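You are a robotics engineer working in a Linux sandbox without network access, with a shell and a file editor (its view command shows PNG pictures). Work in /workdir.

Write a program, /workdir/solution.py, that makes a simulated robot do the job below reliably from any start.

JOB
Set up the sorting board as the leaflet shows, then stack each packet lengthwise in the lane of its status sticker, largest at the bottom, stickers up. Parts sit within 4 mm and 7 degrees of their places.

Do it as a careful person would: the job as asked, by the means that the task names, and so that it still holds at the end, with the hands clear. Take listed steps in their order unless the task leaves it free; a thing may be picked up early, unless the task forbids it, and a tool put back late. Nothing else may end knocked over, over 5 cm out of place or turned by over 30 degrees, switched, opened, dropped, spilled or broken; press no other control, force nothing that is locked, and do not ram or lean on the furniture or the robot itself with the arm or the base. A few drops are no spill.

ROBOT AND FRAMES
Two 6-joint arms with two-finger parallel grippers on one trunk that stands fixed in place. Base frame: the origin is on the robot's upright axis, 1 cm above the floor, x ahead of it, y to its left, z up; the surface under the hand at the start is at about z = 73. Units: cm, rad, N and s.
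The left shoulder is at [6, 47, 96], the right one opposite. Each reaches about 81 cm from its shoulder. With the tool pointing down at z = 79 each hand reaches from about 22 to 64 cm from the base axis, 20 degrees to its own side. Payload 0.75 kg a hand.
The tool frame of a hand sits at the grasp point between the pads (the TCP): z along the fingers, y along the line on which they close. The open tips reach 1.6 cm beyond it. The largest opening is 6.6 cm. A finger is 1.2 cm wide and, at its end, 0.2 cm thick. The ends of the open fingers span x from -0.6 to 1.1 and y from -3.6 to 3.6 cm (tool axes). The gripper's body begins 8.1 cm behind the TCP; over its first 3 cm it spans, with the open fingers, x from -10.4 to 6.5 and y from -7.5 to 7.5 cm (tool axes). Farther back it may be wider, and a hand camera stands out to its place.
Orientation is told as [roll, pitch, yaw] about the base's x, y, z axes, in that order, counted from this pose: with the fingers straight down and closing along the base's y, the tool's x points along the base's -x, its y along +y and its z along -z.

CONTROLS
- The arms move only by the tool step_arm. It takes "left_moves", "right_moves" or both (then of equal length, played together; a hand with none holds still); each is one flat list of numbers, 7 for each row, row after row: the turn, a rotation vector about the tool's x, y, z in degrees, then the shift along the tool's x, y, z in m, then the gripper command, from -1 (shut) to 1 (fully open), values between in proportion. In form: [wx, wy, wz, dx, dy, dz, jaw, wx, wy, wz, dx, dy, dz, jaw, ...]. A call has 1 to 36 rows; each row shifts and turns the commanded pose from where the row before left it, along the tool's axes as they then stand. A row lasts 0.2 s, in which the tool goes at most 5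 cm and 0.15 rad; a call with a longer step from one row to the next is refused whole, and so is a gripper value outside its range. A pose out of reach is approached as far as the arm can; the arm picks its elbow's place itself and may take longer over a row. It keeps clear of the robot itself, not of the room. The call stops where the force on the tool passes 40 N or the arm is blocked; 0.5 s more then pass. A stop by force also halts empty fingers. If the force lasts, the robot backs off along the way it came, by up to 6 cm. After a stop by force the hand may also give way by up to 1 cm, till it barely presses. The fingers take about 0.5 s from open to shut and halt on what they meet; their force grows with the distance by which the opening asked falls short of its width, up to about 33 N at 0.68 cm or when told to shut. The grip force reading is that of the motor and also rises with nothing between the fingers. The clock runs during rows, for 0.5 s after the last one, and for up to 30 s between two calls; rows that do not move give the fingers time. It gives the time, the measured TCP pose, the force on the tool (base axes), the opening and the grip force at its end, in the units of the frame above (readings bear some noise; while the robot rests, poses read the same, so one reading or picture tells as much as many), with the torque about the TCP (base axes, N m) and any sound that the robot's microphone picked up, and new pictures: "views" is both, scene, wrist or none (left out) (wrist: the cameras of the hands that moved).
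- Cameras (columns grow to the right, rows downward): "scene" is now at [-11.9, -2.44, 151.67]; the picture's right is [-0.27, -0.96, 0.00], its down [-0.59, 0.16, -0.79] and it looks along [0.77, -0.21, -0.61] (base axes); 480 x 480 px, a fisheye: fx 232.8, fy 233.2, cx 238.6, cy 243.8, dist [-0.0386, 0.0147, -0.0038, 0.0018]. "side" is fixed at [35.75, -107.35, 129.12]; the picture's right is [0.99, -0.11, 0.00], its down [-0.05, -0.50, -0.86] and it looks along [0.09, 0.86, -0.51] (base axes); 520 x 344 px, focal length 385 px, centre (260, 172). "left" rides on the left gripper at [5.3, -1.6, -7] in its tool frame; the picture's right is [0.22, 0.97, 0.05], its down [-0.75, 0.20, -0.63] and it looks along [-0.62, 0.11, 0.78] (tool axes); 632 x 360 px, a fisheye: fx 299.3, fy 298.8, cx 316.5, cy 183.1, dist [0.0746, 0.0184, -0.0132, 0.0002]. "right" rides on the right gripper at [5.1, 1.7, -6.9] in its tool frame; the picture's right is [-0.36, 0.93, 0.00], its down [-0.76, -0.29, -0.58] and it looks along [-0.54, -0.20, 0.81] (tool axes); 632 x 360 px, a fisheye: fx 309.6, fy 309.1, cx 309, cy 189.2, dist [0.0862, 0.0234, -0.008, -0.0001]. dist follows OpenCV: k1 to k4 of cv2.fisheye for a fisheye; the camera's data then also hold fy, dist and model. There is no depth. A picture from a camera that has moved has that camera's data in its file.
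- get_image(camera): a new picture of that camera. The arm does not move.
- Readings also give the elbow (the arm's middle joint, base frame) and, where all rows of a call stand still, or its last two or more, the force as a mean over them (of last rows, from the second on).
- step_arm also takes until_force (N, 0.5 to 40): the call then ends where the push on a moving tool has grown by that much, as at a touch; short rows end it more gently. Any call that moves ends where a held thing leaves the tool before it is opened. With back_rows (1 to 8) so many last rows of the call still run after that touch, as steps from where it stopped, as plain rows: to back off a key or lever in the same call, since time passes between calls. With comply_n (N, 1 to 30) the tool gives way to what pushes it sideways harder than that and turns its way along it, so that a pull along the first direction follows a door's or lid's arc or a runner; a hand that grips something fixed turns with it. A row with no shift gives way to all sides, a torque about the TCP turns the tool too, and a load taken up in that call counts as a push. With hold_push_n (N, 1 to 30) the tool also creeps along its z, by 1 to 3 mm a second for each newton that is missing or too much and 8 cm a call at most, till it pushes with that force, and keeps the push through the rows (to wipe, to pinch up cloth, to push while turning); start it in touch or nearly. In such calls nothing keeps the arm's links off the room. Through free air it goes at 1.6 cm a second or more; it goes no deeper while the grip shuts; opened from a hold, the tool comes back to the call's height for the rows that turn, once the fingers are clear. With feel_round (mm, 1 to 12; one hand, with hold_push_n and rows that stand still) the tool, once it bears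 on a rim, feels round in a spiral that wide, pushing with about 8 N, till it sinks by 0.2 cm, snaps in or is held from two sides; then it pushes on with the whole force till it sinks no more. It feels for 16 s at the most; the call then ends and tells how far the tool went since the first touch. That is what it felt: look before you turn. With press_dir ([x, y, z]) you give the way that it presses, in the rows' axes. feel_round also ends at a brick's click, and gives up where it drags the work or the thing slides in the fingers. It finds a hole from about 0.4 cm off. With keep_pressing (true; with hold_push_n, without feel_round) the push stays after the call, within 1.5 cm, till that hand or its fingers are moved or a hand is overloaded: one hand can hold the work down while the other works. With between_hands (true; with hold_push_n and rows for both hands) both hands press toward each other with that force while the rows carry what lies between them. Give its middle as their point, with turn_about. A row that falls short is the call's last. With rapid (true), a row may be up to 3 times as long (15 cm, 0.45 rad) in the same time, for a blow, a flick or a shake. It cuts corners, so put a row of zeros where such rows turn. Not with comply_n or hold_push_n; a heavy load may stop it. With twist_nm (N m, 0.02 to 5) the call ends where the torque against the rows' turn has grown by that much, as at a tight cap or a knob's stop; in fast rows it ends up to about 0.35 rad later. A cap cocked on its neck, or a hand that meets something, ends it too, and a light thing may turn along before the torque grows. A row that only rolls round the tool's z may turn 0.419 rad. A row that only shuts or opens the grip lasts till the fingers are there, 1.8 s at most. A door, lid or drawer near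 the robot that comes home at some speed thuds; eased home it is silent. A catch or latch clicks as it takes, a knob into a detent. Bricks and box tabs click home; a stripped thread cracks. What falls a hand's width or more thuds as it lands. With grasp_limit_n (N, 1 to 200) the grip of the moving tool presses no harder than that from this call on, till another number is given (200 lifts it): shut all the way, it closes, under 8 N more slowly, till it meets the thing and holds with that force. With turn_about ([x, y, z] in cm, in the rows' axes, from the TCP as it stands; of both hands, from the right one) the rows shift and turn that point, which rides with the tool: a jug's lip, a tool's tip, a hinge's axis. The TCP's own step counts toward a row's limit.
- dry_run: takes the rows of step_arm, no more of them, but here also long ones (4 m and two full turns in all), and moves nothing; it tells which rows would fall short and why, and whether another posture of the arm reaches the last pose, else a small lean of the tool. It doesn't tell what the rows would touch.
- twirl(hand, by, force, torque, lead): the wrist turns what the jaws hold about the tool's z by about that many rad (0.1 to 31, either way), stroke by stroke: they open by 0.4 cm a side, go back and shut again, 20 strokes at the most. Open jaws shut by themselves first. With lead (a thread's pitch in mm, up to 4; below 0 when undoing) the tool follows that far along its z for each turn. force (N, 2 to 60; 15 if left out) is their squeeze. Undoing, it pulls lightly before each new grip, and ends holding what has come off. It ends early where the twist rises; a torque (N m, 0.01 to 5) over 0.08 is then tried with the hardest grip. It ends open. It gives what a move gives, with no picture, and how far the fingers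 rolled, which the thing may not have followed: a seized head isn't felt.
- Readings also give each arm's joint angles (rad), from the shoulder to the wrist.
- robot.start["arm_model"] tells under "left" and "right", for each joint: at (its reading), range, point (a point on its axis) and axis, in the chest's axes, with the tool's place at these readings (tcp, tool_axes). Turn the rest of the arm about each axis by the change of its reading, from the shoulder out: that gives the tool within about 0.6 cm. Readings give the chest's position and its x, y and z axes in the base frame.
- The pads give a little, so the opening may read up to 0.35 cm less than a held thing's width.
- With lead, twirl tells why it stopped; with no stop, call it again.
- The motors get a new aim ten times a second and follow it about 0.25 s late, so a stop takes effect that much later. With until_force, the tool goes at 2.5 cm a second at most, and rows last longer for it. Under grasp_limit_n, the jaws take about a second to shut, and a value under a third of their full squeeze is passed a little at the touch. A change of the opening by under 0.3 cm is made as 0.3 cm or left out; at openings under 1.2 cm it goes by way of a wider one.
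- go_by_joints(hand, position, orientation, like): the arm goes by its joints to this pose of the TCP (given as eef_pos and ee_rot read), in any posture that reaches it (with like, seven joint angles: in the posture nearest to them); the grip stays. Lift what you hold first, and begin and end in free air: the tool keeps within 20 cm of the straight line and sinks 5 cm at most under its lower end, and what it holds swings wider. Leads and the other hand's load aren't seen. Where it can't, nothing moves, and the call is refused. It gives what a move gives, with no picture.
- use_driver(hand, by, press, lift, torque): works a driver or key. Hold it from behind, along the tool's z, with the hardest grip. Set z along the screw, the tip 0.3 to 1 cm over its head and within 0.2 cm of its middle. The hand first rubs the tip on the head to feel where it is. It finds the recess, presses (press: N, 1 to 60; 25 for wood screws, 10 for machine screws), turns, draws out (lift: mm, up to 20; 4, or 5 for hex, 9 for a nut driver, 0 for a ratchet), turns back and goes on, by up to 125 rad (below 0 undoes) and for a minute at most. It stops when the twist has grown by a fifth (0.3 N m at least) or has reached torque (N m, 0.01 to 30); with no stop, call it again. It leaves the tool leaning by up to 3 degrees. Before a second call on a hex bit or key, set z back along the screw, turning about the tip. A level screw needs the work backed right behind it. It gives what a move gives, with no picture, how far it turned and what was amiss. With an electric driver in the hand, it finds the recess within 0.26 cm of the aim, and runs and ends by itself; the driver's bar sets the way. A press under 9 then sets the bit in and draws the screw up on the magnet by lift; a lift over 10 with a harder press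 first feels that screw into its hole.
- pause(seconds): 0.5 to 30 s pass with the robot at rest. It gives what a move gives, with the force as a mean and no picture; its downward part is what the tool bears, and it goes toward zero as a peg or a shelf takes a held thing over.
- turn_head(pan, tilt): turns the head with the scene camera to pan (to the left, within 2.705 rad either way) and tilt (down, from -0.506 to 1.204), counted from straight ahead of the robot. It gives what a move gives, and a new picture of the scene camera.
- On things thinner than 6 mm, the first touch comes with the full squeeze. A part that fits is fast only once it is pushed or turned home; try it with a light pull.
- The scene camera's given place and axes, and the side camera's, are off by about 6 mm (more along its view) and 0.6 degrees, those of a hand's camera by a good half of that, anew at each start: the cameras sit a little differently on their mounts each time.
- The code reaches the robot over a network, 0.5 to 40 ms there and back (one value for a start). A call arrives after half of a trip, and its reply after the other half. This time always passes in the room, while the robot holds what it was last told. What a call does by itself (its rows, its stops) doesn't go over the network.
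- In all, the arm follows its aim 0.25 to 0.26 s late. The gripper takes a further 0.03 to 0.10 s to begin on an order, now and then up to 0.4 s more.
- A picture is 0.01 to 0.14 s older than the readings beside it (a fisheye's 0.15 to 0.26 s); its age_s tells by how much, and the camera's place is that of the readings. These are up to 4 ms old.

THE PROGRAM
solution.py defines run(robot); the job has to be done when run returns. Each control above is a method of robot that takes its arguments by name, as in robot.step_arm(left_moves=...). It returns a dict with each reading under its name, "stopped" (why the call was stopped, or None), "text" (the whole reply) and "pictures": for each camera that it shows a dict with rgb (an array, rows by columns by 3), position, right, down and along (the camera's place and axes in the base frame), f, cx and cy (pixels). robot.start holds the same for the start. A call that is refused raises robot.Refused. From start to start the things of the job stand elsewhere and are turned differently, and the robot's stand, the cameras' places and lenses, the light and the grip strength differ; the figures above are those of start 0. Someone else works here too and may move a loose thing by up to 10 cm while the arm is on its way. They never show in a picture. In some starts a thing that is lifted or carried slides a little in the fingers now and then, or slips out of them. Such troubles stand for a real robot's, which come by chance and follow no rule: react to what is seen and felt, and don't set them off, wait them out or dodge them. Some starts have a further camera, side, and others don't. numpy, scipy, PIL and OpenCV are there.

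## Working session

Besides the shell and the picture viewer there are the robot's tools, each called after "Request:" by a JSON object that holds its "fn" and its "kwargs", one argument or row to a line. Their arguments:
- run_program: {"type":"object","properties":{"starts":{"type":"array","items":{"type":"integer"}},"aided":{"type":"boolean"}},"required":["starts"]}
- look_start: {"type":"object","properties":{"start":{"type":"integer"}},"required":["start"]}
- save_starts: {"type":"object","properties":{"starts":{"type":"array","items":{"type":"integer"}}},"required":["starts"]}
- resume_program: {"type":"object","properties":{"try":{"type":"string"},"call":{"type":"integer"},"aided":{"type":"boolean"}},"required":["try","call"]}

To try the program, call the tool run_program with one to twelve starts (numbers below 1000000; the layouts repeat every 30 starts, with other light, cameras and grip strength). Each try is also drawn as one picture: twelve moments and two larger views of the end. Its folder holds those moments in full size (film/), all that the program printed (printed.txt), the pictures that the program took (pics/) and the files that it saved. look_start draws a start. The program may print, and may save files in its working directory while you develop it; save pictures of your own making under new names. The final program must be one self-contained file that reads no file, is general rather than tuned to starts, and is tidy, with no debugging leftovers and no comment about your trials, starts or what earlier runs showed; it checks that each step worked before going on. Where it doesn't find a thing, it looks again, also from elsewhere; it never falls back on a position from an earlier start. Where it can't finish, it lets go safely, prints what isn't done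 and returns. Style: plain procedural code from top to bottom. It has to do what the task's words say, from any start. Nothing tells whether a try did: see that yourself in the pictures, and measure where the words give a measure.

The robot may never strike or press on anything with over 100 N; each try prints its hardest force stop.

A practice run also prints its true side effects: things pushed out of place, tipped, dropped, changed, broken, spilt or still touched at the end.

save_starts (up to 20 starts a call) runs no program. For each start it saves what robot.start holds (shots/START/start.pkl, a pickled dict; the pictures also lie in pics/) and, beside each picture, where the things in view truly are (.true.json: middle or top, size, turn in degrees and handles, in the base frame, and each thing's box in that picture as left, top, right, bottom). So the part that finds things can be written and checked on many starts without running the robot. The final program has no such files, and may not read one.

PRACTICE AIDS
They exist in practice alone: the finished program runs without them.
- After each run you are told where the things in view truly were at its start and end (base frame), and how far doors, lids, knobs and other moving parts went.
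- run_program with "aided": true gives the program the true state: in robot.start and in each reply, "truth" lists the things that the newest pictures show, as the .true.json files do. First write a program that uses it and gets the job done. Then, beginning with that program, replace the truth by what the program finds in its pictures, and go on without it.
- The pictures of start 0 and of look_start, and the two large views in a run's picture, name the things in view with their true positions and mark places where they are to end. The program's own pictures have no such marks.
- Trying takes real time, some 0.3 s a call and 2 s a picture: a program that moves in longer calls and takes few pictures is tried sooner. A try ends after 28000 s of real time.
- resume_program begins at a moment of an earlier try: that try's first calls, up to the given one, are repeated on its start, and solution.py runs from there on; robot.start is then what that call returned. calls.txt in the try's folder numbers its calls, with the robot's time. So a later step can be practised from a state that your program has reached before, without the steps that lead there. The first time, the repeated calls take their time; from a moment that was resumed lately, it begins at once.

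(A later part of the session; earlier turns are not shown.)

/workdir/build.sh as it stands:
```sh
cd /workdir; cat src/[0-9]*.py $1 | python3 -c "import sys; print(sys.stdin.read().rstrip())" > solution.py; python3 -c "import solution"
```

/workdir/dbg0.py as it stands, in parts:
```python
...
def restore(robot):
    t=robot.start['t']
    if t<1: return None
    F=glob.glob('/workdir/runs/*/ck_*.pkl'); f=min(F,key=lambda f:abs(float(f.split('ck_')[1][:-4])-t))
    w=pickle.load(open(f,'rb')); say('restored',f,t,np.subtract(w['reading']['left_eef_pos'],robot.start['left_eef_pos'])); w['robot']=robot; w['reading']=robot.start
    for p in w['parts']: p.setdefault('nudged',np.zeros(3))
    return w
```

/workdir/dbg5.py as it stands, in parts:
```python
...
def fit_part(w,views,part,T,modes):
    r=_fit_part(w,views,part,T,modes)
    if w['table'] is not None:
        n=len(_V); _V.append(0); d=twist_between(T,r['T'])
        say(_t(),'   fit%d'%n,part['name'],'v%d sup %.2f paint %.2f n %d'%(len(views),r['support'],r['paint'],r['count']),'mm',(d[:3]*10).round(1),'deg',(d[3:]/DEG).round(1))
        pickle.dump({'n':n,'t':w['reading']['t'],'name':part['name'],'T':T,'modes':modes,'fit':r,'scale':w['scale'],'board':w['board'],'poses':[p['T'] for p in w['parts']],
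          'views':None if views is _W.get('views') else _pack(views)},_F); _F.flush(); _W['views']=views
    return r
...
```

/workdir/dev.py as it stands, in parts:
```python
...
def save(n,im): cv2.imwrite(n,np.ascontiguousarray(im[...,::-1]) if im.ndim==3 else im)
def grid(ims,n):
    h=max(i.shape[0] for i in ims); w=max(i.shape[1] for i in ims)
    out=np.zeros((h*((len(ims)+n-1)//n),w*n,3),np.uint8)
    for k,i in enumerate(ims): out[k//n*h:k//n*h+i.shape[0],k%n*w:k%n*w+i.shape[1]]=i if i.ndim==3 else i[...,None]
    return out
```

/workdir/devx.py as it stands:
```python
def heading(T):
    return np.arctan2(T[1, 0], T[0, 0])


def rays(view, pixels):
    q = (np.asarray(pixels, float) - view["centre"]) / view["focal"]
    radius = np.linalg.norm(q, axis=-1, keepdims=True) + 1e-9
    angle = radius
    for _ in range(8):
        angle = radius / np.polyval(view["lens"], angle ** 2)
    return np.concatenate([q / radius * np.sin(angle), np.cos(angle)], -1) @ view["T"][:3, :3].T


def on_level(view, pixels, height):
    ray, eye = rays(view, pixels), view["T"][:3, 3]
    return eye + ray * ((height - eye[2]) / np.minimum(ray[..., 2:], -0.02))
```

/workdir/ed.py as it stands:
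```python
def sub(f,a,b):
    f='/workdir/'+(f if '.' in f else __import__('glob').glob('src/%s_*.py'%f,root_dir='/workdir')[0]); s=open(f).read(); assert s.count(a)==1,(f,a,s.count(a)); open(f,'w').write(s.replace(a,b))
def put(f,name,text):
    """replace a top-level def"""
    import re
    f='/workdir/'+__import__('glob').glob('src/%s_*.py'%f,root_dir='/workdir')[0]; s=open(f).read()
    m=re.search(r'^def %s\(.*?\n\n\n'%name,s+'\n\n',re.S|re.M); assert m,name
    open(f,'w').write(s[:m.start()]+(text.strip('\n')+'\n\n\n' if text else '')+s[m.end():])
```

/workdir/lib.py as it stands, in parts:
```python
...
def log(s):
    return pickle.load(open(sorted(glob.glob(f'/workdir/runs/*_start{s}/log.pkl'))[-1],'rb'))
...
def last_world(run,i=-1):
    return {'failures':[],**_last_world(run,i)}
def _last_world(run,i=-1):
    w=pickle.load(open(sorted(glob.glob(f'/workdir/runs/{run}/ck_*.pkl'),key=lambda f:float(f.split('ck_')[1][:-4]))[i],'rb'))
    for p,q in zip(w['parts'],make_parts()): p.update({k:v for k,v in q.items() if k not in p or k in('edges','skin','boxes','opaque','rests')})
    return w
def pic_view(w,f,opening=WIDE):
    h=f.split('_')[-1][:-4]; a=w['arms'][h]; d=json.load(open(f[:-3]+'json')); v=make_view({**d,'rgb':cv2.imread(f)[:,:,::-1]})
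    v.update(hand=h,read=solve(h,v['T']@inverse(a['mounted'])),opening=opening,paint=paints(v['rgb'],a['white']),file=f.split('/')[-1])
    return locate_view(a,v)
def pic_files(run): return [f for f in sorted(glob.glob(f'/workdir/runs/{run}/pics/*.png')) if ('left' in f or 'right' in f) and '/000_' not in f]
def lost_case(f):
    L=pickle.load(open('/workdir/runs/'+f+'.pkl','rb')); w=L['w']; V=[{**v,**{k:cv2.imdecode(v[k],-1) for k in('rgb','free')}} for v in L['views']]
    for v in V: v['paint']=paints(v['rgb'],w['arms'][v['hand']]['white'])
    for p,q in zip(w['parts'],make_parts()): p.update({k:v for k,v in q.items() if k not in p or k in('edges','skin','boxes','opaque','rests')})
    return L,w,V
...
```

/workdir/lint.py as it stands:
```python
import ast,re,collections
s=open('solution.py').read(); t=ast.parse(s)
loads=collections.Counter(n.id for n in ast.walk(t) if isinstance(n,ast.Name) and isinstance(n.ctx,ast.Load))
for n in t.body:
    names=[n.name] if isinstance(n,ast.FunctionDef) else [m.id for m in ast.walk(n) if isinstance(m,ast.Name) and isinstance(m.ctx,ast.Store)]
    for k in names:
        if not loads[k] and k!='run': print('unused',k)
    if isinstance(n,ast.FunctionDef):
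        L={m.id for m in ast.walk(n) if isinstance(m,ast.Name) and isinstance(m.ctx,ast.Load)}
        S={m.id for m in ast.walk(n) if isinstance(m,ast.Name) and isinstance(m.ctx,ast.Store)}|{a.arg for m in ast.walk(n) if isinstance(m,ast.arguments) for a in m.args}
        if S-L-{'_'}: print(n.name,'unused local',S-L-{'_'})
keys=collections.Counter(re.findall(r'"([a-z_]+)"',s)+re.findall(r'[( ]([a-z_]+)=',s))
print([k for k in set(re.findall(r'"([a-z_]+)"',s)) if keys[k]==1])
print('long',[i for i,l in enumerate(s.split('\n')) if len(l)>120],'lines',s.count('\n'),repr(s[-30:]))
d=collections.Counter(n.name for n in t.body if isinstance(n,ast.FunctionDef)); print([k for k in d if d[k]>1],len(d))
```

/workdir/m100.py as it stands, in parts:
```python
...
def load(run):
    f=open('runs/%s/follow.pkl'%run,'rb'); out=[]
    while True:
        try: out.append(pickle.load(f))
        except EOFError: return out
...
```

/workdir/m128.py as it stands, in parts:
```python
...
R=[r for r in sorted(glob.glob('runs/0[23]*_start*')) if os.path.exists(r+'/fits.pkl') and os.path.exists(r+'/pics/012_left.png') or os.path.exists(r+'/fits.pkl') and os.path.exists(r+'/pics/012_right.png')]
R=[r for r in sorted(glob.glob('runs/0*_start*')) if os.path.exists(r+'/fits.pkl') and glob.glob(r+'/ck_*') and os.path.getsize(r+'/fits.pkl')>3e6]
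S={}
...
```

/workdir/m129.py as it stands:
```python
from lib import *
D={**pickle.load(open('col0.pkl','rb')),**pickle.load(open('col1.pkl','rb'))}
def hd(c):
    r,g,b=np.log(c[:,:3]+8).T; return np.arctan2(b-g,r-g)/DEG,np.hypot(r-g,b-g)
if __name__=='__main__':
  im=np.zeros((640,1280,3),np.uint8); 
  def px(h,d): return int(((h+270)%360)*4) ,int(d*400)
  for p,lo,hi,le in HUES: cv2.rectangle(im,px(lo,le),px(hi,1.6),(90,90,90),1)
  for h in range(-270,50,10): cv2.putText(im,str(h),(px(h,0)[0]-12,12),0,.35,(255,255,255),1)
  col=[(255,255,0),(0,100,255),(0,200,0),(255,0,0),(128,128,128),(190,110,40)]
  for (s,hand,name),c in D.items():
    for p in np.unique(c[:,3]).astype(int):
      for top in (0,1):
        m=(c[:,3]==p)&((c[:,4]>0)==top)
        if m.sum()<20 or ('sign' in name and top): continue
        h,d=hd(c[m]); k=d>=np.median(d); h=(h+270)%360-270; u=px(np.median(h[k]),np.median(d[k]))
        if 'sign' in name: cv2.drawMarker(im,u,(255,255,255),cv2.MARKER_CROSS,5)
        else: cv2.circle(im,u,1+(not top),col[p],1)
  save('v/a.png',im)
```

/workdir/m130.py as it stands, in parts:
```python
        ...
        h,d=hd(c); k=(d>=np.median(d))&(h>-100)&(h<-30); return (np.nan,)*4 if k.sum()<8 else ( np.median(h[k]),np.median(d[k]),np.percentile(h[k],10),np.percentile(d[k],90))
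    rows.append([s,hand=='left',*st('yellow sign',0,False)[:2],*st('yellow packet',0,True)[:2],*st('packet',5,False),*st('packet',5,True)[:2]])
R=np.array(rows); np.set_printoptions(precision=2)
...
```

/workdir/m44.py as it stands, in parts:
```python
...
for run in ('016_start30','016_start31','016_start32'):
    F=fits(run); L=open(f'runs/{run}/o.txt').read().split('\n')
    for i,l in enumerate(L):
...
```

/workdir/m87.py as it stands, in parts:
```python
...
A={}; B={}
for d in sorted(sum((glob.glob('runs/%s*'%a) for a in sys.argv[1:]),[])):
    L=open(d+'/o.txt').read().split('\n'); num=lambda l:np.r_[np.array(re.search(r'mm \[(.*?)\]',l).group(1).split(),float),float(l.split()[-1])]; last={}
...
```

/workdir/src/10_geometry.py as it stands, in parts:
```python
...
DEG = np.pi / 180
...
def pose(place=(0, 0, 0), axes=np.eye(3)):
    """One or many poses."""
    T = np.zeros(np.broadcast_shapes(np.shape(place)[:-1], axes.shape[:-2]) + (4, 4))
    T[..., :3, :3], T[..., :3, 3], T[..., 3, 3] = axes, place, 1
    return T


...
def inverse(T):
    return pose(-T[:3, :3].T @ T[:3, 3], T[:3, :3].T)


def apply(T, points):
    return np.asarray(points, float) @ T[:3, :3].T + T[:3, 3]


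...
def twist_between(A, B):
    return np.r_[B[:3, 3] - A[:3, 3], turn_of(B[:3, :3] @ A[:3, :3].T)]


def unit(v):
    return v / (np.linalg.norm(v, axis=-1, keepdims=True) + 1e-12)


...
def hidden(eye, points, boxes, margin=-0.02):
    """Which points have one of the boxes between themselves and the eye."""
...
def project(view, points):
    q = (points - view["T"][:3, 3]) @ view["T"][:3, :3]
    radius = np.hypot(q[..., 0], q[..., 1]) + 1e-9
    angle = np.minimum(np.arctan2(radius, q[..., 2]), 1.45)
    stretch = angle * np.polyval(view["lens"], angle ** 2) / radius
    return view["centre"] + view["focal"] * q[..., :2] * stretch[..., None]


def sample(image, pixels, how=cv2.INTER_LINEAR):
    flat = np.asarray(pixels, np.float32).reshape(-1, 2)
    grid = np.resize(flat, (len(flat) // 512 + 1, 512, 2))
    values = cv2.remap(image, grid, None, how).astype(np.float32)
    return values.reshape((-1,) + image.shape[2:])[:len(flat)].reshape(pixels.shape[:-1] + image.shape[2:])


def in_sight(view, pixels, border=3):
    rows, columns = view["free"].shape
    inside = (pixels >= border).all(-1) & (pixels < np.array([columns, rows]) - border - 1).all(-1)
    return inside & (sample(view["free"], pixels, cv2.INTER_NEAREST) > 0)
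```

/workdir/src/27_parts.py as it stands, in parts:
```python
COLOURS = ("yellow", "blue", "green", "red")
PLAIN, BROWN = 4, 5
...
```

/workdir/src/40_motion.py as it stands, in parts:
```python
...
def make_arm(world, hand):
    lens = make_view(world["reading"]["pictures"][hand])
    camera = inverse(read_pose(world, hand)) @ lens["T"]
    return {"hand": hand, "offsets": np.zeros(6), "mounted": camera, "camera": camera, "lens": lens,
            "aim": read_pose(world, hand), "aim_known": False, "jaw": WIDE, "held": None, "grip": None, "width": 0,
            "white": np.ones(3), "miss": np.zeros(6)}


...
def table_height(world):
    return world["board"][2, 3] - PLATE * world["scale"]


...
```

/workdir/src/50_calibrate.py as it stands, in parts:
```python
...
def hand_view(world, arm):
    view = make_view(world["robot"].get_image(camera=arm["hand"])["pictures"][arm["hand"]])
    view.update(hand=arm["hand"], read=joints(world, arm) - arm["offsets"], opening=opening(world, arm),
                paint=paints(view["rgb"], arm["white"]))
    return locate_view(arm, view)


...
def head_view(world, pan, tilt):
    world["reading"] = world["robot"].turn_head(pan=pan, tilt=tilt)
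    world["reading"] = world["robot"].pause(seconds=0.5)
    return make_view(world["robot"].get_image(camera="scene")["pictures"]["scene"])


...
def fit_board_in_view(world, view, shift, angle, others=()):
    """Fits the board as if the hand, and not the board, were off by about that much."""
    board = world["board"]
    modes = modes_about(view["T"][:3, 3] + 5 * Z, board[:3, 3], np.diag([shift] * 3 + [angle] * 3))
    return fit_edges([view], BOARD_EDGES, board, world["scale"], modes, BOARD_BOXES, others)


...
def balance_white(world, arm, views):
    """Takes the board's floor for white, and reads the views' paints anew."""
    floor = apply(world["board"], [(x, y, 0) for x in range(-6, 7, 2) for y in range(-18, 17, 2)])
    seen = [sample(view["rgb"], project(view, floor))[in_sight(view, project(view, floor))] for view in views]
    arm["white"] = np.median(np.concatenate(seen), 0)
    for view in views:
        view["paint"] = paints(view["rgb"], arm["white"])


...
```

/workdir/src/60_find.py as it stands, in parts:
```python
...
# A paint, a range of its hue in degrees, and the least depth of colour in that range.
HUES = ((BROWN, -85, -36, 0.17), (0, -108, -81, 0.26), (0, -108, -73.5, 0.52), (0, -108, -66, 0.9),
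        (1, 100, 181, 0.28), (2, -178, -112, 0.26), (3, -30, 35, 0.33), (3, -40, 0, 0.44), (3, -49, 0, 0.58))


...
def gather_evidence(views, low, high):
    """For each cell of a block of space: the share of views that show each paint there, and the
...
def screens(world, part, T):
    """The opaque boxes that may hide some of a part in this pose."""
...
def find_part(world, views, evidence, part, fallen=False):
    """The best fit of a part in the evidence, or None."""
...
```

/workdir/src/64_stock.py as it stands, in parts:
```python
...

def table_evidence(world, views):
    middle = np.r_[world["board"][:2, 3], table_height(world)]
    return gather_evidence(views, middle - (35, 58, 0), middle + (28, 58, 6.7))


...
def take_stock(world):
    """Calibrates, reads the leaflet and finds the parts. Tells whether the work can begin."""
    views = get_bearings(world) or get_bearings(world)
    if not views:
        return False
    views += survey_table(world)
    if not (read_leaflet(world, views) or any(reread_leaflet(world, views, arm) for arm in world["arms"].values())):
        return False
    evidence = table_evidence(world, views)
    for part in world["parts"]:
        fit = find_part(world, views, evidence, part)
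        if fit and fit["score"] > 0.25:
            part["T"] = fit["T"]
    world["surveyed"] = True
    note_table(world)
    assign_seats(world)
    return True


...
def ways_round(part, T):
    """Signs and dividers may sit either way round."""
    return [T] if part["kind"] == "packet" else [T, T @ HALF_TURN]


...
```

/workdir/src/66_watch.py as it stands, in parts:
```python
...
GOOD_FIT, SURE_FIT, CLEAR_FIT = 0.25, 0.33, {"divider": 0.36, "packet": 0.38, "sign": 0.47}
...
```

```bash
cd /workdir && cat > m131.py <<'E'
# survey views + stock world per start -> colour samples
from lib import *
import sys,os
def stock_runs():
    S={}
    for r in sorted(glob.glob('runs/0*_start*')):
        if os.path.exists(r+'/o.txt') and glob.glob(r+'/ck_*') and ' stock True' in open(r+'/o.txt').read(): S[int(r.split('start')[1])]=r[5:]
    return S
def stock_case(run):
    n=int([l for l in open(f'runs/{run}/o.txt') if ' stock True' in l][0].split('#')[1].split()[0])
    k=sum('get_image' in l for l in open(f'runs/{run}/calls.txt').readlines()[:n]); h=sum('turn_head' in l for l in open(f'runs/{run}/calls.txt').readlines()[:n])
    w=last_world(run,0); return w,[pic_view(w,f) for f in pic_files(run)[:k-h]]
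if __name__=='__main__':
  out={}
  for s,run in list(stock_runs().items())[int(sys.argv[1])::2]:
    try: w,V=stock_case(run)
    except Exception as e: print(run,repr(e)); continue
    for v in V: v['b']=cv2.GaussianBlur(v['rgb'],(0,0),.8)
    for p in w['parts']:
        if p['T'] is None or not p['colour']: continue
        T=p['T']; sk=p['skin'][p['skin'][:,7]>0]; P=apply(T,sk[:,:3]*w['scale']); oth=screens(w,p,T)
        for v in V:
            wh=w['arms'][v['hand']]['white']; eye=v['T'][:3,3]; sp=project(v,P)
            ok=((unit(eye-P)*(sk[:,3:6]@T[:3,:3].T)).sum(1)>0.35)&in_sight(v,sp)&~hidden(eye,P,oth)
            if ok.any(): out.setdefault((s,v['hand'],p['name']),[]).append(np.c_[sample(v['b'],sp[ok])*(wh.mean()/wh),sk[ok][:,[6,5]]])
  pickle.dump({k:np.concatenate(v).astype(np.float32) for k,v in out.items()},open('sur%s.pkl'%sys.argv[1],'wb')); print(len({k[0] for k in out}))
E
(python3 m131.py 0 & python3 m131.py 1; wait) 2>&1 | tail; cat > m132.py <<'E'
from m129 import *
S={**pickle.load(open('sur0.pkl','rb')),**pickle.load(open('sur1.pkl','rb'))}
def uy(c): r,g,b=np.log(c[:,:3]+8).T; return np.c_[r-g,g-b]
def get(D,s,hand,f,p):
    c=[v[v[:,3]==p] for k,v in D.items() if k[:2]==(s,hand) and f(k[2])]
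    return uy(np.concatenate(c)) if c else np.zeros((0,2))
C={}
for s,hand in sorted({k[:2] for k in S}):
    C[s,hand]=(get(S,s,hand,lambda n:'yellow' not in n,5),np.r_[get(S,s,hand,lambda n:n=='yellow sign',0),get(D,s,hand,lambda n:n=='yellow sign',0)],get(S,s,hand,lambda n:'yellow packet' in n,0))
if __name__=='__main__':
  K=[k for k in C if len(C[k][1])>40]; K.sort(key=lambda k:np.median(C[k][1][:,1])-np.median(C[k][0][:,1])); out=[]
  for k in K[:20]+K[-4:]:
    im=np.zeros((260,160,3),np.uint8)
    for y in np.arange(0,1.3,.2): im[int(y*200)]=50
    for pts,col in zip(C[k],[(190,110,40),(255,255,255),(255,255,0)]):
        q=np.clip(np.int32(pts*[300,200]+[20,0]),0,[159,259]); im[q[:,1],q[:,0]]=col
    cv2.putText(im,'%d %s'%k,(2,250),0,.45,(0,255,255),1); out.append(im)
  save('v/a.png',grid(out,8)); print(len(C),len(K),min(len(c[0]) for c in C.values()))
E
python3 m132.py
```

```text
26
27
106 103 446
```

View /workdir/v/a.png

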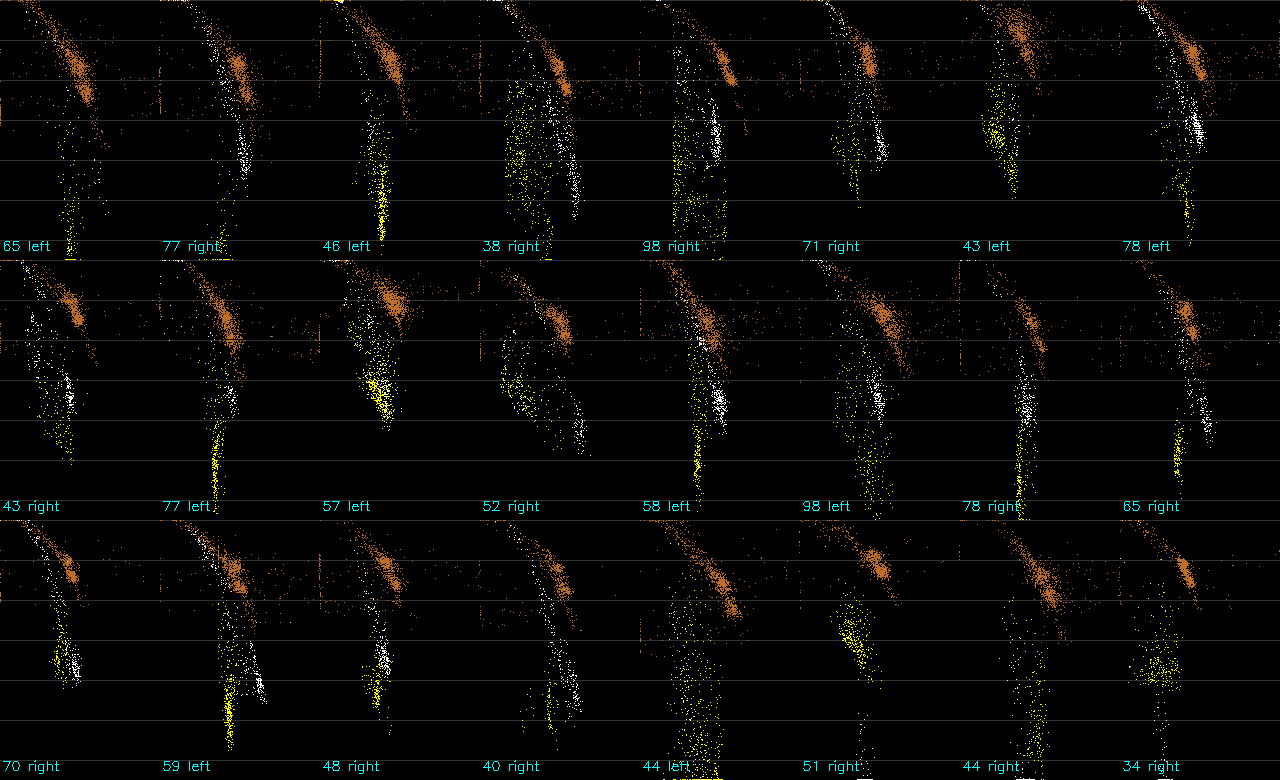

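```bash
cd /workdir && cat > m133.py <<'E'
from m132 import *
def H(q): return np.arctan2(-q[:,1],q[:,0])/DEG,np.hypot(*q.T)
def old(q,b):
    h,d=H(q); return (h>-108)&(((h<-81)&(d>.26))|((h<-73.5)&(d>.52))|((h<-66)&(d>.9)))
def mk(p,m,keep=True,dh=None):
    def f(q,b):
        h,d=H(q); hb,db=H(b); k=(hb>-85)&(hb<-36)&(db>.17); lim=np.percentile(db[k],p)
        r=(h>-108)&(((h<-81)&(d>.26))|((h<-60)&(d>lim+m)))
        if dh: r|=(h>-108)&(h<np.percentile(hb[k],100-p)-dh)&(d>0.35)
        return r|(old(q,b)&keep)
    return f
for n,f in [('old',old)]+[(str(a),mk(*a)) for a in [(90,.1),(90,.14),(90,.07),(80,.15),(50,.2),(90,.1,False),(90,.1,False,7),(90,.1,False,5),(90,.14,False,6),(80,.15,False,8),(80,.15,False,6),(50,.22,False,12)]]:
    sg=[f(c[1][c[1][:,1]>.25],c[0]).mean() for c in C.values() if (c[1][:,1]>.25).sum()>40]
    st=[f(c[2][c[2][:,1]>.25],c[0]).mean() for c in C.values() if len(c[2])>40]
    br=[f(c[0],c[0]).mean() for c in C.values()]
    print(n.ljust(22),'sign',np.percentile(sg,[0,3,10,50]).round(2),'sticker',np.percentile(st,[0,10,50]).round(2),'brown',np.percentile(br,[50,90,100]).round(2))
E
python3 m133.py
```

```text
old                    sign [0.27 0.52 0.66 0.91] sticker [0.55 0.75 0.93] brown [0.02 0.03 0.05]
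(90, 0.1)              sign [0.63 0.77 0.8  0.93] sticker [0.71 0.91 0.96] brown [0.03 0.05 0.07]
(90, 0.14)             sign [0.61 0.73 0.78 0.92] sticker [0.71 0.88 0.96] brown [0.02 0.04 0.06]
(90, 0.07)             sign [0.64 0.78 0.83 0.94] sticker [0.71 0.92 0.97] brown [0.04 0.06 0.08]
(80, 0.15)             sign [0.62 0.74 0.78 0.92] sticker [0.71 0.89 0.96] brown [0.03 0.04 0.07]
(50, 0.2)              sign [0.65 0.75 0.79 0.92] sticker [0.71 0.89 0.96] brown [0.03 0.05 0.08]
(90, 0.1, False)       sign [0.61 0.74 0.79 0.92] sticker [0.71 0.89 0.96] brown [0.03 0.05 0.07]
(90, 0.1, False, 7)    sign [0.64 0.82 0.89 0.98] sticker [0.71 0.97 0.99] brown [0.03 0.06 0.08]
(90, 0.1, False, 5)    sign [0.71 0.86 0.92 0.98] sticker [0.71 0.97 0.99] brown [0.04 0.06 0.08]
(90, 0.14, False, 6)   sign [0.66 0.83 0.9  0.98] sticker [0.71 0.97 0.99] brown [0.03 0.05 0.06]
(80, 0.15, False, 8)   sign [0.64 0.83 0.9  0.98] sticker [0.71 0.97 0.99] brown [0.03 0.05 0.07]
(80, 0.15, False, 6)   sign [0.74 0.86 0.93 0.98] sticker [0.71 0.97 0.99] brown [0.03 0.06 0.08]
(50, 0.22, False, 12)  sign [0.64 0.78 0.89 0.98] sticker [0.71 0.97 0.99] brown [0.03 0.06 0.08]
```

```bash
cd /workdir && cat > e1.py <<'E'
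from ed import *
sub('60','''HUES = ((BROWN, -85, -36, 0.17), (0, -108, -81, 0.26), (0, -108, -73.5, 0.52), (0, -108, -66, 0.9),
        (1, 100, 181, 0.28), (2, -178, -112, 0.26), (3, -30, 35, 0.33), (3, -40, 0, 0.44), (3, -49, 0, 0.58))
''','''HUES = ((BROWN, -85, -32, 0.17), (0, -108, -81, 0.26), (1, 100, 181, 0.28), (2, -178, -112, 0.26),
        (3, -30, 35, 0.33), (3, -40, 0, 0.44), (3, -49, 0, 0.58))
''')
put('60','paints','''
def tones(arm, rgb):
    """The hue and the depth of colour of each pixel of a hand's picture."""
    r, g, b = np.moveaxis(np.log(cv2.GaussianBlur(rgb, (0, 0), 0.8) * (arm["white"].mean() / arm["white"]) + 8), -1, 0)
    return np.arctan2(b - g, r - g) / DEG, np.hypot(r - g, b - g)


def paints(arm, rgb):
    """The paint of each pixel: an index into COLOURS, PLAIN or BROWN. Yellow begins where the cartons' brown ends."""
    (hue, depth), (brown_hue, brown_depth) = tones(arm, rgb), arm["brown"]
    out = np.full(hue.shape, PLAIN, np.uint8)
    for paint, low, high, least in HUES + ((0, -108, brown_hue - 6, 0.35), (0, -108, -58, brown_depth + 0.15)):
        out[(hue > low) & (hue < high) & (depth > least)] = paint
    return out
''')
sub('40','"white": np.ones(3), "miss"','"white": np.ones(3), "brown": (-70, 0.6), "miss"')
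sub('50','paint=paints(view["rgb"], arm["white"]))','paint=paints(arm, view["rgb"]))')
sub('50','view["paint"] = paints(view["rgb"], arm["white"])','view["paint"] = paints(arm, view["rgb"])')
put('64','table_evidence','''
def find_on_table(world, views, parts):
    middle = np.r_[world["board"][:2, 3], table_height(world)]
    evidence = gather_evidence(views, middle - (35, 58, 0), middle + (28, 58, 6.7))
    for part in parts:
        fit = find_part(world, views, evidence, part)
        if fit and fit["score"] > GOOD_FIT:
            part["T"] = fit["T"]


def learn_brown(world, arm, views):
    """Notes how near to yellow the known cartons come in a hand's views, and reads the views' paints anew."""
    spots = np.array([apply(part["T"], row[:3] * world["scale"]) for part in world["parts"] if part["T"] is not None
                      for row in part["skin"] if row[6] == BROWN and row[7] > 0])
    seen = []
    for view in views if len(spots) else []:
        pixels = project(view, spots)
        brown = in_sight(view, pixels) & (sample(view["paint"], pixels, cv2.INTER_NEAREST) == BROWN)
        seen += list(sample(np.dstack(tones(arm, view["rgb"])), pixels, cv2.INTER_NEAREST)[brown])
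    if len(seen) > 200:
        hues, depths = np.transpose(seen)
        arm["brown"] = np.percentile(hues, 15), np.percentile(depths, 85)
    for view in views:
        view["paint"] = paints(arm, view["rgb"])
''')
sub('64','''    evidence = table_evidence(world, views)
    for part in world["parts"]:
        fit = find_part(world, views, evidence, part)
        if fit and fit["score"] > 0.25:
            part["T"] = fit["T"]
''','''    packets = [part for part in world["parts"] if part["kind"] == "packet"]
    find_on_table(world, views, [part for part in packets if part["colour"] != "yellow"])
    for hand, arm in world["arms"].items():
        learn_brown(world, arm, [view for view in views if view["hand"] == hand])
    find_on_table(world, views, [part for part in world["parts"] if part["T"] is None])
''')
sub('lib.py',"paint=paints(v['rgb'],a['white'])","paint=paints(a,v['rgb'])")
sub('lib.py',"paints(v['rgb'],w['arms'][v['hand']]['white'])","paints({'brown':(-67,.55),**w['arms'][v['hand']]},v['rgb'])")
sub('lib.py',"    return {'failures':[],**_last_world(run,i)}","    w={'failures':[],**_last_world(run,i)}\n    for a in w['arms'].values(): a.setdefault('brown',(-70,.6))\n    return w")
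sub('dbg0.py',"    for p in w['parts']: p.setdefault('nudged'","    for a in w['arms'].values(): a.setdefault('brown',(-67,.55))\n    for p in w['parts']: p.setdefault('nudged'")
E
python3 e1.py; grep -n "def make_parts" -A5 src/27*; grep -n "table_evidence\|paints(" src/*.py dbg[05].py devx.py
cat > m134.py <<'E'
# re-run the stock taking offline on recorded surveys
from m131 import *
import lib
S=stock_runs()
for s,run in list(S.items())[int(sys.argv[1])::2]:
    w,V=stock_case(run); old=[p['T'] for p in w['parts']]; w['racks']=[]; w['table']=None; sc={}
    for p in w['parts']: p['T']=None
    f0=find_part
    def fp(w,V,e,p,fallen=False):
        r=f0(w,V,e,p,fallen); sc[p['name']]=(r['score'],r['paint']) if r else (0,0); return r
    lib.find_part=fp; t=time.process_time()
    find_on_table(w,V,[p for p in w['parts'] if p['kind']=='packet' and p['colour']!='yellow'])
    for h,a in w['arms'].items(): learn_brown(w,a,[v for v in V if v['hand']==h])
    find_on_table(w,V,[p for p in w['parts'] if p['T'] is None]); bad=[]
    for p,T in zip(w['parts'],old):
        ref=[T] if p['colour'] else old[-4:]
        if p['T'] is None: bad.append(p['name']+' missing')
        elif min([np.linalg.norm(twist_between(x,p['T'])*[1,1,1,5,5,5]) for R in ref if R is not None for x in ways_round(p,R)],default=9)>.4: bad.append(p['name']+' differs')
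    n=min(sc,key=sc.get); m=min(sc,key=lambda k:sc[k][1])
    print(s,'%.0fs'%(time.process_time()-t),*['%.0f/%.2f'%a['brown'] for a in w['arms'].values()],'ysign %.2f %.2f'%sc['yellow sign'],'min %.2f'%sc[n][0],'paint %.2f'%sc[m][1],m[:9],*bad,flush=True)
E
(python3 m134.py 0 >a.txt 2>&1 & python3 m134.py 1 > b.txt 2>&1; wait) & sleep 570; cat a.txt b.txt
```

```text
95:def make_parts():
96-    return ([make_packet(grade, colour) for grade in PACKETS for colour in PACKETS[grade]]
97-            + [make_sign(colour) for colour in COLOURS] + [make_divider(i + 1) for i in range(len(SLOTS))])
98-
99-
src/50_calibrate.py:11:                paint=paints(arm, view["rgb"]))
src/50_calibrate.py:166:        view["paint"] = paints(arm, view["rgb"])
src/60_find.py:15:def paints(arm, rgb):
src/64_stock.py:28:        view["paint"] = paints(arm, view["rgb"])
0 6s -70/0.60 -70/0.60 ysign 0.00 0.00 min 0.00 paint 0.00 large blu large yellow packet missing large blue packet missing large green packet missing large red packet missing medium yellow packet missing medium green packet missing medium red packet missing small yellow packet missing small blue packet missing small green packet missing small red packet missing yellow sign missing blue sign missing green sign missing red sign missing divider 1 missing divider 2 missing divider 3 missing divider 4 missing
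3 5s -70/0.60 -70/0.60 ysign 0.00 0.00 min 0.00 paint 0.00 large blu large yellow packet missing large blue packet missing large green packet missing large red packet missing medium yellow packet missing medium green packet missing medium red packet missing small yellow packet missing small blue packet missing small green packet missing small red packet missing yellow sign missing blue sign missing green sign missing red sign missing divider 1 missing divider 2 missing divider 3 missing divider 4 missing
31 39s -60/0.41 -60/0.36 ysign 0.77 0.99 min 0.46 paint 0.85 divider 1
33 40s -63/0.45 -57/0.36 ysign 0.65 0.94 min 0.41 paint 0.81 blue sign divider 4 differs
35 42s -54/0.42 -55/0.44 ysign 0.58 0.95 min 0.49 paint 0.84 green sig green sign differs
38 40s -63/0.51 -64/0.50 ysign 0.66 0.98 min 0.45 paint 0.85 small blu
63 41s -63/0.39 -65/0.46 ysign 0.64 0.93 min 0.45 paint 0.85 divider 1 green sign differs
51 41s -48/0.35 -54/0.34 ysign 0.74 1.00 min 0.54 paint 0.85 divider 1
73 39s -64/0.43 -58/0.35 ysign 0.58 0.95 min 0.50 paint 0.85 divider 1
78 39s -62/0.43 -65/0.48 ysign 0.53 0.88 min 0.43 paint 0.85 divider 1
39 40s -65/0.42 -66/0.43 ysign 0.56 0.92 min 0.50 paint 0.85 divider 1
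41 51s -58/0.39 -62/0.43 ysign 0.00 0.00 min 0.00 paint 0.00 large red large yellow packet missing large blue packet differs large red packet missing medium green packet missing yellow sign missing blue sign missing divider 3 differs divider 4 missing
44 38s -62/0.50 -60/0.46 ysign 0.80 0.99 min 0.48 paint 0.85 divider 1 green sign differs
46 41s -65/0.43 -68/0.44 ysign 0.32 0.66 min 0.00 paint 0.00 green sig medium red packet missing green sign missing red sign differs divider 4 differs
48 36s -63/0.43 -62/0.38 ysign 0.62 0.94 min 0.43 paint 0.85 divider 1
1 6s -70/0.60 -70/0.60 ysign 0.00 0.00 min 0.00 paint 0.00 large blu large yellow packet missing large blue packet missing large green packet missing large red packet missing medium yellow packet missing medium green packet missing medium red packet missing small yellow packet missing small blue packet missing small green packet missing small red packet missing yellow sign missing blue sign missing green sign missing red sign missing divider 1 missing divider 2 missing divider 3 missing divider 4 missing
30 41s -62/0.43 -60/0.40 ysign 0.61 0.91 min 0.43 paint 0.83 small blu
32 37s -66/0.52 -65/0.47 ysign 0.62 0.93 min 0.46 paint 0.85 divider 1
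34 41s -62/0.37 -63/0.36 ysign 0.70 0.98 min 0.49 paint 0.85 divider 1 red sign differs
36 44s -50/0.40 -49/0.42 ysign 0.65 0.96 min 0.46 paint 0.85 divider 1
43 39s -62/0.33 -58/0.36 ysign 0.60 0.92 min 0.48 paint 0.85 small blu
37 51s -66/0.45 -63/0.33 ysign 0.76 0.99 min 0.11 paint 0.31 large red large blue packet differs large red packet missing medium green packet missing divider 3 differs divider 4 missing
68 41s -54/0.39 -52/0.33 ysign 0.53 0.99 min 0.43 paint 0.82 small blu small blue packet differs
93 43s -63/0.36 -63/0.34 ysign 0.64 0.94 min 0.42 paint 0.85 divider 1
58 39s -68/0.45 -66/0.51 ysign 0.58 0.89 min 0.45 paint 0.85 small blu
40 39s -63/0.44 -60/0.43 ysign 0.56 0.98 min 0.44 paint 0.84 small blu
42 42s -53/0.35 -54/0.40 ysign 0.65 0.99 min 0.45 paint 0.85 divider 1
45 41s -57/0.41 -56/0.43 ysign 0.69 0.98 min 0.53 paint 0.84 small blu
47 37s -70/0.44 -68/0.36 ysign 0.63 0.98 min 0.44 paint 0.85 divider 1
```

```bash
cd /workdir && sleep 420; cat a.txt b.txt | awk '$1>=49 && $1!=63 && $1!=51 && $1!=73 && $1!=78 && $1!=68 && $1!=93 && $1!=58' | cut -c1-170; cat > m135.py <<'E'
from m131 import *
S=stock_runs()
for s in (0,41,46,37,31):
    w,V=stock_case(S[s]); r=[]
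    for v in V:
        f=fit_board_in_view(w,v,0.1,0.005,[]); r.append('%s%d'%(v['hand'][0],f['support']*10) if f['count']>60 else v['hand'][0]+'-')
    print(s,S[s],len(V),*r)
E
python3 m135.py
```

```text
50 41s -57/0.45 -61/0.42 ysign 0.63 0.99 min 0.44 paint 0.85 divider 1 divider 4 differs
53 39s -51/0.34 -56/0.44 ysign 0.55 0.97 min 0.48 paint 0.84 small blu
55 44s -60/0.42 -67/0.48 ysign 0.57 0.92 min 0.50 paint 0.85 divider 1
57 41s -56/0.32 -60/0.35 ysign 0.65 0.97 min 0.48 paint 0.84 small blu divider 4 differs
59 38s -61/0.40 -66/0.46 ysign 0.57 0.90 min 0.47 paint 0.83 small blu
69 41s -56/0.49 -63/0.44 ysign 0.50 0.91 min 0.41 paint 0.85 divider 1
88 37s -53/0.39 -52/0.42 ysign 0.64 0.99 min 0.47 paint 0.83 small blu
123 39s -56/0.37 -64/0.35 ysign 0.67 0.91 min 0.38 paint 0.81 blue sign blue sign differs
62 38s -57/0.46 -53/0.47 ysign 0.64 0.93 min 0.44 paint 0.85 divider 1
65 40s -65/0.52 -65/0.41 ysign 0.62 0.94 min 0.49 paint 0.85 divider 1
49 37s -55/0.42 -54/0.44 ysign 0.64 0.98 min 0.50 paint 0.85 small blu
52 42s -61/0.36 -62/0.44 ysign 0.61 0.91 min 0.51 paint 0.82 small blu
54 39s -54/0.42 -56/0.45 ysign 0.63 0.97 min 0.45 paint 0.85 divider 1
56 38s -70/0.41 -69/0.44 ysign 0.60 0.95 min 0.47 paint 0.83 green sig
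76 39s -54/0.36 -51/0.33 ysign 0.44 0.83 min 0.38 paint 0.83 small blu yellow sign differs red sign differs
60 37s -59/0.50 -63/0.51 ysign 0.65 0.96 min 0.51 paint 0.85 divider 1
75 38s -60/0.35 -64/0.35 ysign 0.69 0.97 min 0.49 paint 0.83 small blu
98 39s -59/0.45 -60/0.47 ysign 0.57 0.99 min 0.40 paint 0.85 divider 1
61 40s -58/0.51 -60/0.50 ysign 0.71 0.96 min 0.41 paint 0.85 divider 1
64 41s -50/0.34 -58/0.35 ysign 0.72 0.97 min 0.51 paint 0.82 small blu
0 014_start0 0
41 021_start41 43 r8 r8 r8 r7 r7 r9 r8 r7 r8 r8 l8 l7 l8 l7 l7 l8 l8 l8 l7 l6 l6 l7 l- l8 l8 l7 l8 l7 l7 l4 l8 r4 r3 r5 l4 l4 l4 l4 l4 r4 r4 r3 r7
46 022_start46 42 l7 l7 l7 l7 l7 l7 l8 l7 l7 r8 r7 r7 r6 r7 r8 r8 r7 r9 l7 l4 l7 l6 l8 l6 l7 l7 l8 l7 l7 l6 r7 l4 l4 l3 l4 l3 r7 r7 r5 r7 r6 r6
37 018_start37 41 r7 r6 r7 r6 r7 r7 r7 r7 r7 l8 l8 l7 l7 l8 l8 l8 l7 l7 l6 l7 l7 l7 l7 l- l8 l4 l- l- l8 r6 r- r2 r2 r7 r2 l- l- r6 l3 l3 l4
31 016_start31 44 r8 r7 r8 r8 r7 r7 r7 r7 r7 r7 l7 l7 l7 l8 l8 l6 l8 l7 l8 l8 l7 l8 l6 l7 l8 l7 l- l7 l- l6 l6 l7 r7 r6 r7 r7 r6 r4 r6 r7 r- r- r7 r6
```

```bash
cd /workdir && python3 - <<'E'
from ed import *
sub('lib.py',"sorted(glob.glob(f'/workdir/runs/{run}/pics/*.png'))","sorted(glob.glob(f'/workdir/runs/{run}/pics/*.png'),key=lambda f:int(f.split('/')[-1].split('_')[0]))")
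s=open('m134.py').read()
s=s.replace("for s,run in list(S.items())[int(sys.argv[1])::2]:","for s,run in [(int(a),S[int(a)]) for a in sys.argv[1:]]:")
s=s.replace("bad.append(p['name']+' differs')","bad.append(p['name']+' differs %s sc %.2f'%(min([twist_between(x,p['T'])*[10,10,10,57,57,57] for R in ref if R is not None for x in ways_round(p,R)],key=np.linalg.norm,default=np.zeros(1)).round(),sc[p['name']][0]))")
open('m134.py','w').write(s)
E
(python3 m134.py 41 37 33 35 63 44 50 >a.txt 2>&1 & python3 m134.py 46 34 68 57 123 76 > b.txt 2>&1; wait); cat a.txt b.txt
```

```text
41 50s -57/0.39 -62/0.44 ysign 0.54 0.93 min 0.41 paint 0.85 divider 1
37 44s -66/0.43 -64/0.34 ysign 0.77 0.99 min 0.44 paint 0.85 green sig
33 40s -63/0.45 -57/0.36 ysign 0.65 0.94 min 0.41 paint 0.81 blue sign divider 4 differs [-0. 16.  0. -0. -0.  0.] sc 0.45
35 42s -54/0.42 -55/0.44 ysign 0.58 0.95 min 0.49 paint 0.84 green sig green sign differs [-0.  0. -7. -0.  0. -0.] sc 0.49
63 41s -63/0.39 -65/0.46 ysign 0.64 0.93 min 0.45 paint 0.85 divider 1 green sign differs [-3.  1. -3.  0.  0.  0.] sc 0.45
44 37s -62/0.50 -60/0.46 ysign 0.80 0.99 min 0.48 paint 0.85 divider 1 green sign differs [-1.  1. -5. -0.  0.  0.] sc 0.51
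50 40s -57/0.45 -61/0.42 ysign 0.63 0.99 min 0.44 paint 0.85 divider 1 divider 4 differs [-3. 13.  0. -1.  0.  1.] sc 0.46
71 47s -69/0.46 -65/0.40 ysign 0.43 0.84 min 0.43 paint 0.84 yellow si
74 53s -62/0.38 -61/0.40 ysign 0.51 0.86 min 0.00 paint 0.00 medium re medium red packet missing small yellow packet missing small blue packet missing blue sign missing divider 1 differs
46 42s -65/0.43 -68/0.44 ysign 0.54 0.88 min 0.44 paint 0.84 small blu red sign differs [-1. -0.  5.  0. -1. -0.] sc 0.49
34 44s -62/0.37 -63/0.36 ysign 0.70 0.98 min 0.49 paint 0.85 divider 1 red sign differs [0.] sc 0.60
68 41s -54/0.39 -52/0.33 ysign 0.53 0.99 min 0.43 paint 0.82 small blu small blue packet differs [ 2. -1. -3. -0. -0. -1.] sc 0.44
57 43s -56/0.32 -60/0.35 ysign 0.65 0.97 min 0.48 paint 0.84 small blu divider 4 differs [-1. 11.  0. -0.  0. -0.] sc 0.48
123 43s -56/0.37 -64/0.35 ysign 0.67 0.91 min 0.38 paint 0.81 blue sign blue sign differs [-4. -0. -0. -0. -0. -1.] sc 0.38
76 40s -54/0.36 -51/0.33 ysign 0.44 0.83 min 0.38 paint 0.83 small blu yellow sign differs [-1. -0. -7. -0.  0. -2.] sc 0.44 red sign differs [ 0.  0. -4. -0.  1. -0.] sc 0.50
70 43s -67/0.38 -60/0.35 ysign 0.41 0.85 min 0.41 paint 0.84 small blu
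72 45s -60/0.33 -61/0.40 ysign 0.56 0.95 min 0.41 paint 0.83 small blu
77 39s -67/0.45 -66/0.52 ysign 0.43 0.86 min 0.41 paint 0.85 divider 1 green sign differs
```

```bash
cd /workdir && pgrep -f m134 ; cat > m135.py <<'E'
from m131 import *
S=stock_runs()
for s in (33,50,57):
    w,V=stock_case(S[s]); w['racks']=[]
    for p in w['parts'][-4:]:
        T=p['T']; r=[]
        for d in (-1.5,-.7,0,.7,1.5):
            f=fit_part(w,V,p,T@pose(d*Y),np.diag([.3,.3,.2,.004,.004,.07])); r.append('%.1f:%.2f'%((inverse(T)@f['T'])[1,3],f['score']))
        print(s,T[:2,3].round(1),*r)
E
python3 m135.py; python3 m134.py 74 | tr -d '\0'
```

```text
33 [38.1  9.4] -0.9:0.54 0.0:0.57 0.0:0.57 0.0:0.57 0.9:0.52
33 [ 38.1 -12. ] -0.2:0.49 -0.0:0.51 -0.0:0.52 -0.0:0.52 1.1:0.46
33 [46.8 44.5] -1.2:0.45 -0.0:0.52 0.0:0.51 0.0:0.52 1.5:0.46
33 [45.1  6.1] -0.7:0.41 -0.1:0.42 0.5:0.44 1.6:0.49 1.6:0.45
50 [30.5 -0.2] -1.3:0.46 0.1:0.45 0.1:0.47 0.1:0.44 1.4:0.44
50 [ 40.8 -19.6] -1.0:0.56 -0.0:0.61 -0.0:0.61 -0.0:0.61 1.0:0.50
50 [37.6 -0.9] -1.1:0.39 0.1:0.45 0.1:0.44 0.1:0.50 1.0:0.36
50 [ 33.4 -22.1] -0.8:0.44 0.1:0.51 0.1:0.48 0.1:0.48 0.1:0.49
57 [ 34.1 -35.5] 0.0:0.55 0.0:0.55 0.0:0.55 0.0:0.55 0.0:0.56
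57 [ 27.  -34.1] 0.0:0.50 0.0:0.50 0.0:0.50 0.0:0.50 0.0:0.51
57 [ 33.  -14.1] -1.1:0.41 0.0:0.47 0.0:0.47 0.0:0.53 1.6:0.42
57 [ 61.2 -24.4] -0.0:0.50 -0.0:0.50 -0.0:0.50 -0.0:0.52 -0.0:0.49
74 37s -62/0.38 -61/0.40 ysign 0.70 1.00 min 0.50 paint 0.84 small blu
```

```bash
cd /workdir && cp -r src bak/src_038 && cat > ends.py <<'E'
# end pictures of a run: best hand view of the board out of the last pictures, and the head's last frame
from lib import *
import sys
out=[]
for r in sorted(glob.glob('runs/%s*'%sys.argv[1])):
    F=pic_files(r[5:])[-9:]; best=[]
    for f in F:
        im=cv2.imread(f)[:,:,::-1]; p=paints({'white':np.ones(3),'brown':(-68,.55)},np.ascontiguousarray(im)); best.append((min((p==k).sum() for k in range(4)),f))
    f=max(best)[1]; d=json.load(open(f[:-3]+'json')); im=np.ascontiguousarray(cv2.imread(f)[::-1,::-1,::-1]); im=np.uint8(255*(im/255)**.75); cv2.putText(im,r[5:],(4,18),0,.6,(255,255,0),2); out.append(im)
save('v/a.png',grid(out,2))
E
python3 ends.py 037; cat m76.py; tail -2 truth.txt; sh build.sh; python3 lint.py; sh build.sh "dbg0.py dbg5.py"; tail -12 dbg5.py
```

```text
from lib import *
import sys
from scipy.optimize import least_squares
N=['large green','large red','large blue','large yellow','medium yellow','medium red','medium green','small blue']; A=[]
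for l in open('truth.txt'):
    run,*v=l.split()
    if not run.startswith(tuple(sys.argv[1:])): continue
    P=np.array(v,float).reshape(-1,2); D=P[:4][np.argsort(-P[:4,1])]; S=P[4:8]
    try: w=last_world(run); k0=w['scale']
    except Exception: w=None; k0=None
    loc=lambda x,Q:(Q-x[:2])@turn(x[2]*Z)[:2,:2]
    f=lambda x:np.r_[((loc(x,D)-x[3]*np.c_[[0]*4,SLOTS])/[.14,.045]).ravel(),((loc(x,S)-x[3]*np.c_[[POCKET_X]*4,LANES])/[.055,.06]).ravel(),(x[3]-k0)/.002 if k0 else 0]
    x=least_squares(f,[55,0,0,1]).x
    E=np.array([loc(x,q)-x[3]*np.array([0,LANES[COLOURS.index(n.split()[1])]]) for n,q in zip(N,P[8:])])*10
    print(run,'k %.3f'%x[3],' '.join('%.1f,%.1f'%tuple(e) for e in E),'div',(loc(x,D)[:,0]*10).round(1),'max %.1f'%np.nanmax(np.linalg.norm(E,axis=1)))
    if w: M=np.array([[(inverse(w['board'])@p['T']-p['seat'])[:2,3]*10 for p in w['parts'] if p['name']==n+' packet' and p['T'] is not None] or [[np.nan]*2] for n in N])[:,0]; M[np.abs(M)>9]=np.nan; A.append(np.c_[E,M,M-E])
if A: A=np.concatenate(A); print('true, own, diff: mean',np.nanmean(A,0).round(2),'sd',np.nanstd(A,0).round(2))
025_start75 50.5 -12.4 51.8 -31.2 51.3 -21.7 52.6 -40.6 40.9 -8.2 41.5 -17.7 42.2 -27.1 42.9 -36.6 51.4 -26.5 52.2 -36.0 51.0 -17.0 50.1 -7.6 50.3 -7.5 52.2 -35.9 51.5 -26.5 51.0 -17.1
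025_start98 62.6 -11.0 64.3 -31.9 61.6 -0.7 63.3 -21.5 50.8 3.6 51.7 -6.9 52.7 -17.3 53.7 -27.7 62.9 -16.4 63.8 -26.6 61.8 -5.9 61.1 4.5 60.9 4.6 63.9 -26.6 62.9 -16.2 61.9 -5.9
make_sign unused local {'normal', 'place'}
['dist', '_opening', '_wrist_force', 'medium', 'cy', '_moves', 'z', 'large', 'fy', 'cx', 'down', '_eef_pos', 'small', 'along', '_ee_rot']
long [] lines 2390 'ame"], "is not in its place")\n'
[] 208

class _Stop(Exception): pass
_T0=time.time(); _LIMIT=4200; _BAD=12
_follow=follow; _G=open('follow.pkl','wb')
def follow(w,a,path,free=True):
    b=dict(hand=a['hand'],q0=joints(w,a)-a['offsets'],aim0=solve(a['hand'],a['aim']),miss=a['miss'].copy(),path=np.array(path)-a['offsets'],free=free,held=_d(a['held']),known=a['aim_known'])
    r=_follow(w,a,path,free); pickle.dump(dict(b,q1=joints(w,a)-a['offsets'],aim1=solve(a['hand'],a['aim']),ok=r,F=w['reading'][a['hand']+'_wrist_force'],M=w['reading'][a['hand']+'_moment'],n=_W['robot'].n),_G); _G.flush(); return r
_glide=glide
def glide(w,a,goals,step,free=True):
    r=_glide(w,a,goals,step,free)
    if step==0.3: say(_t(),'  EASED open %.2f'%opening(w,a))
    return r
```

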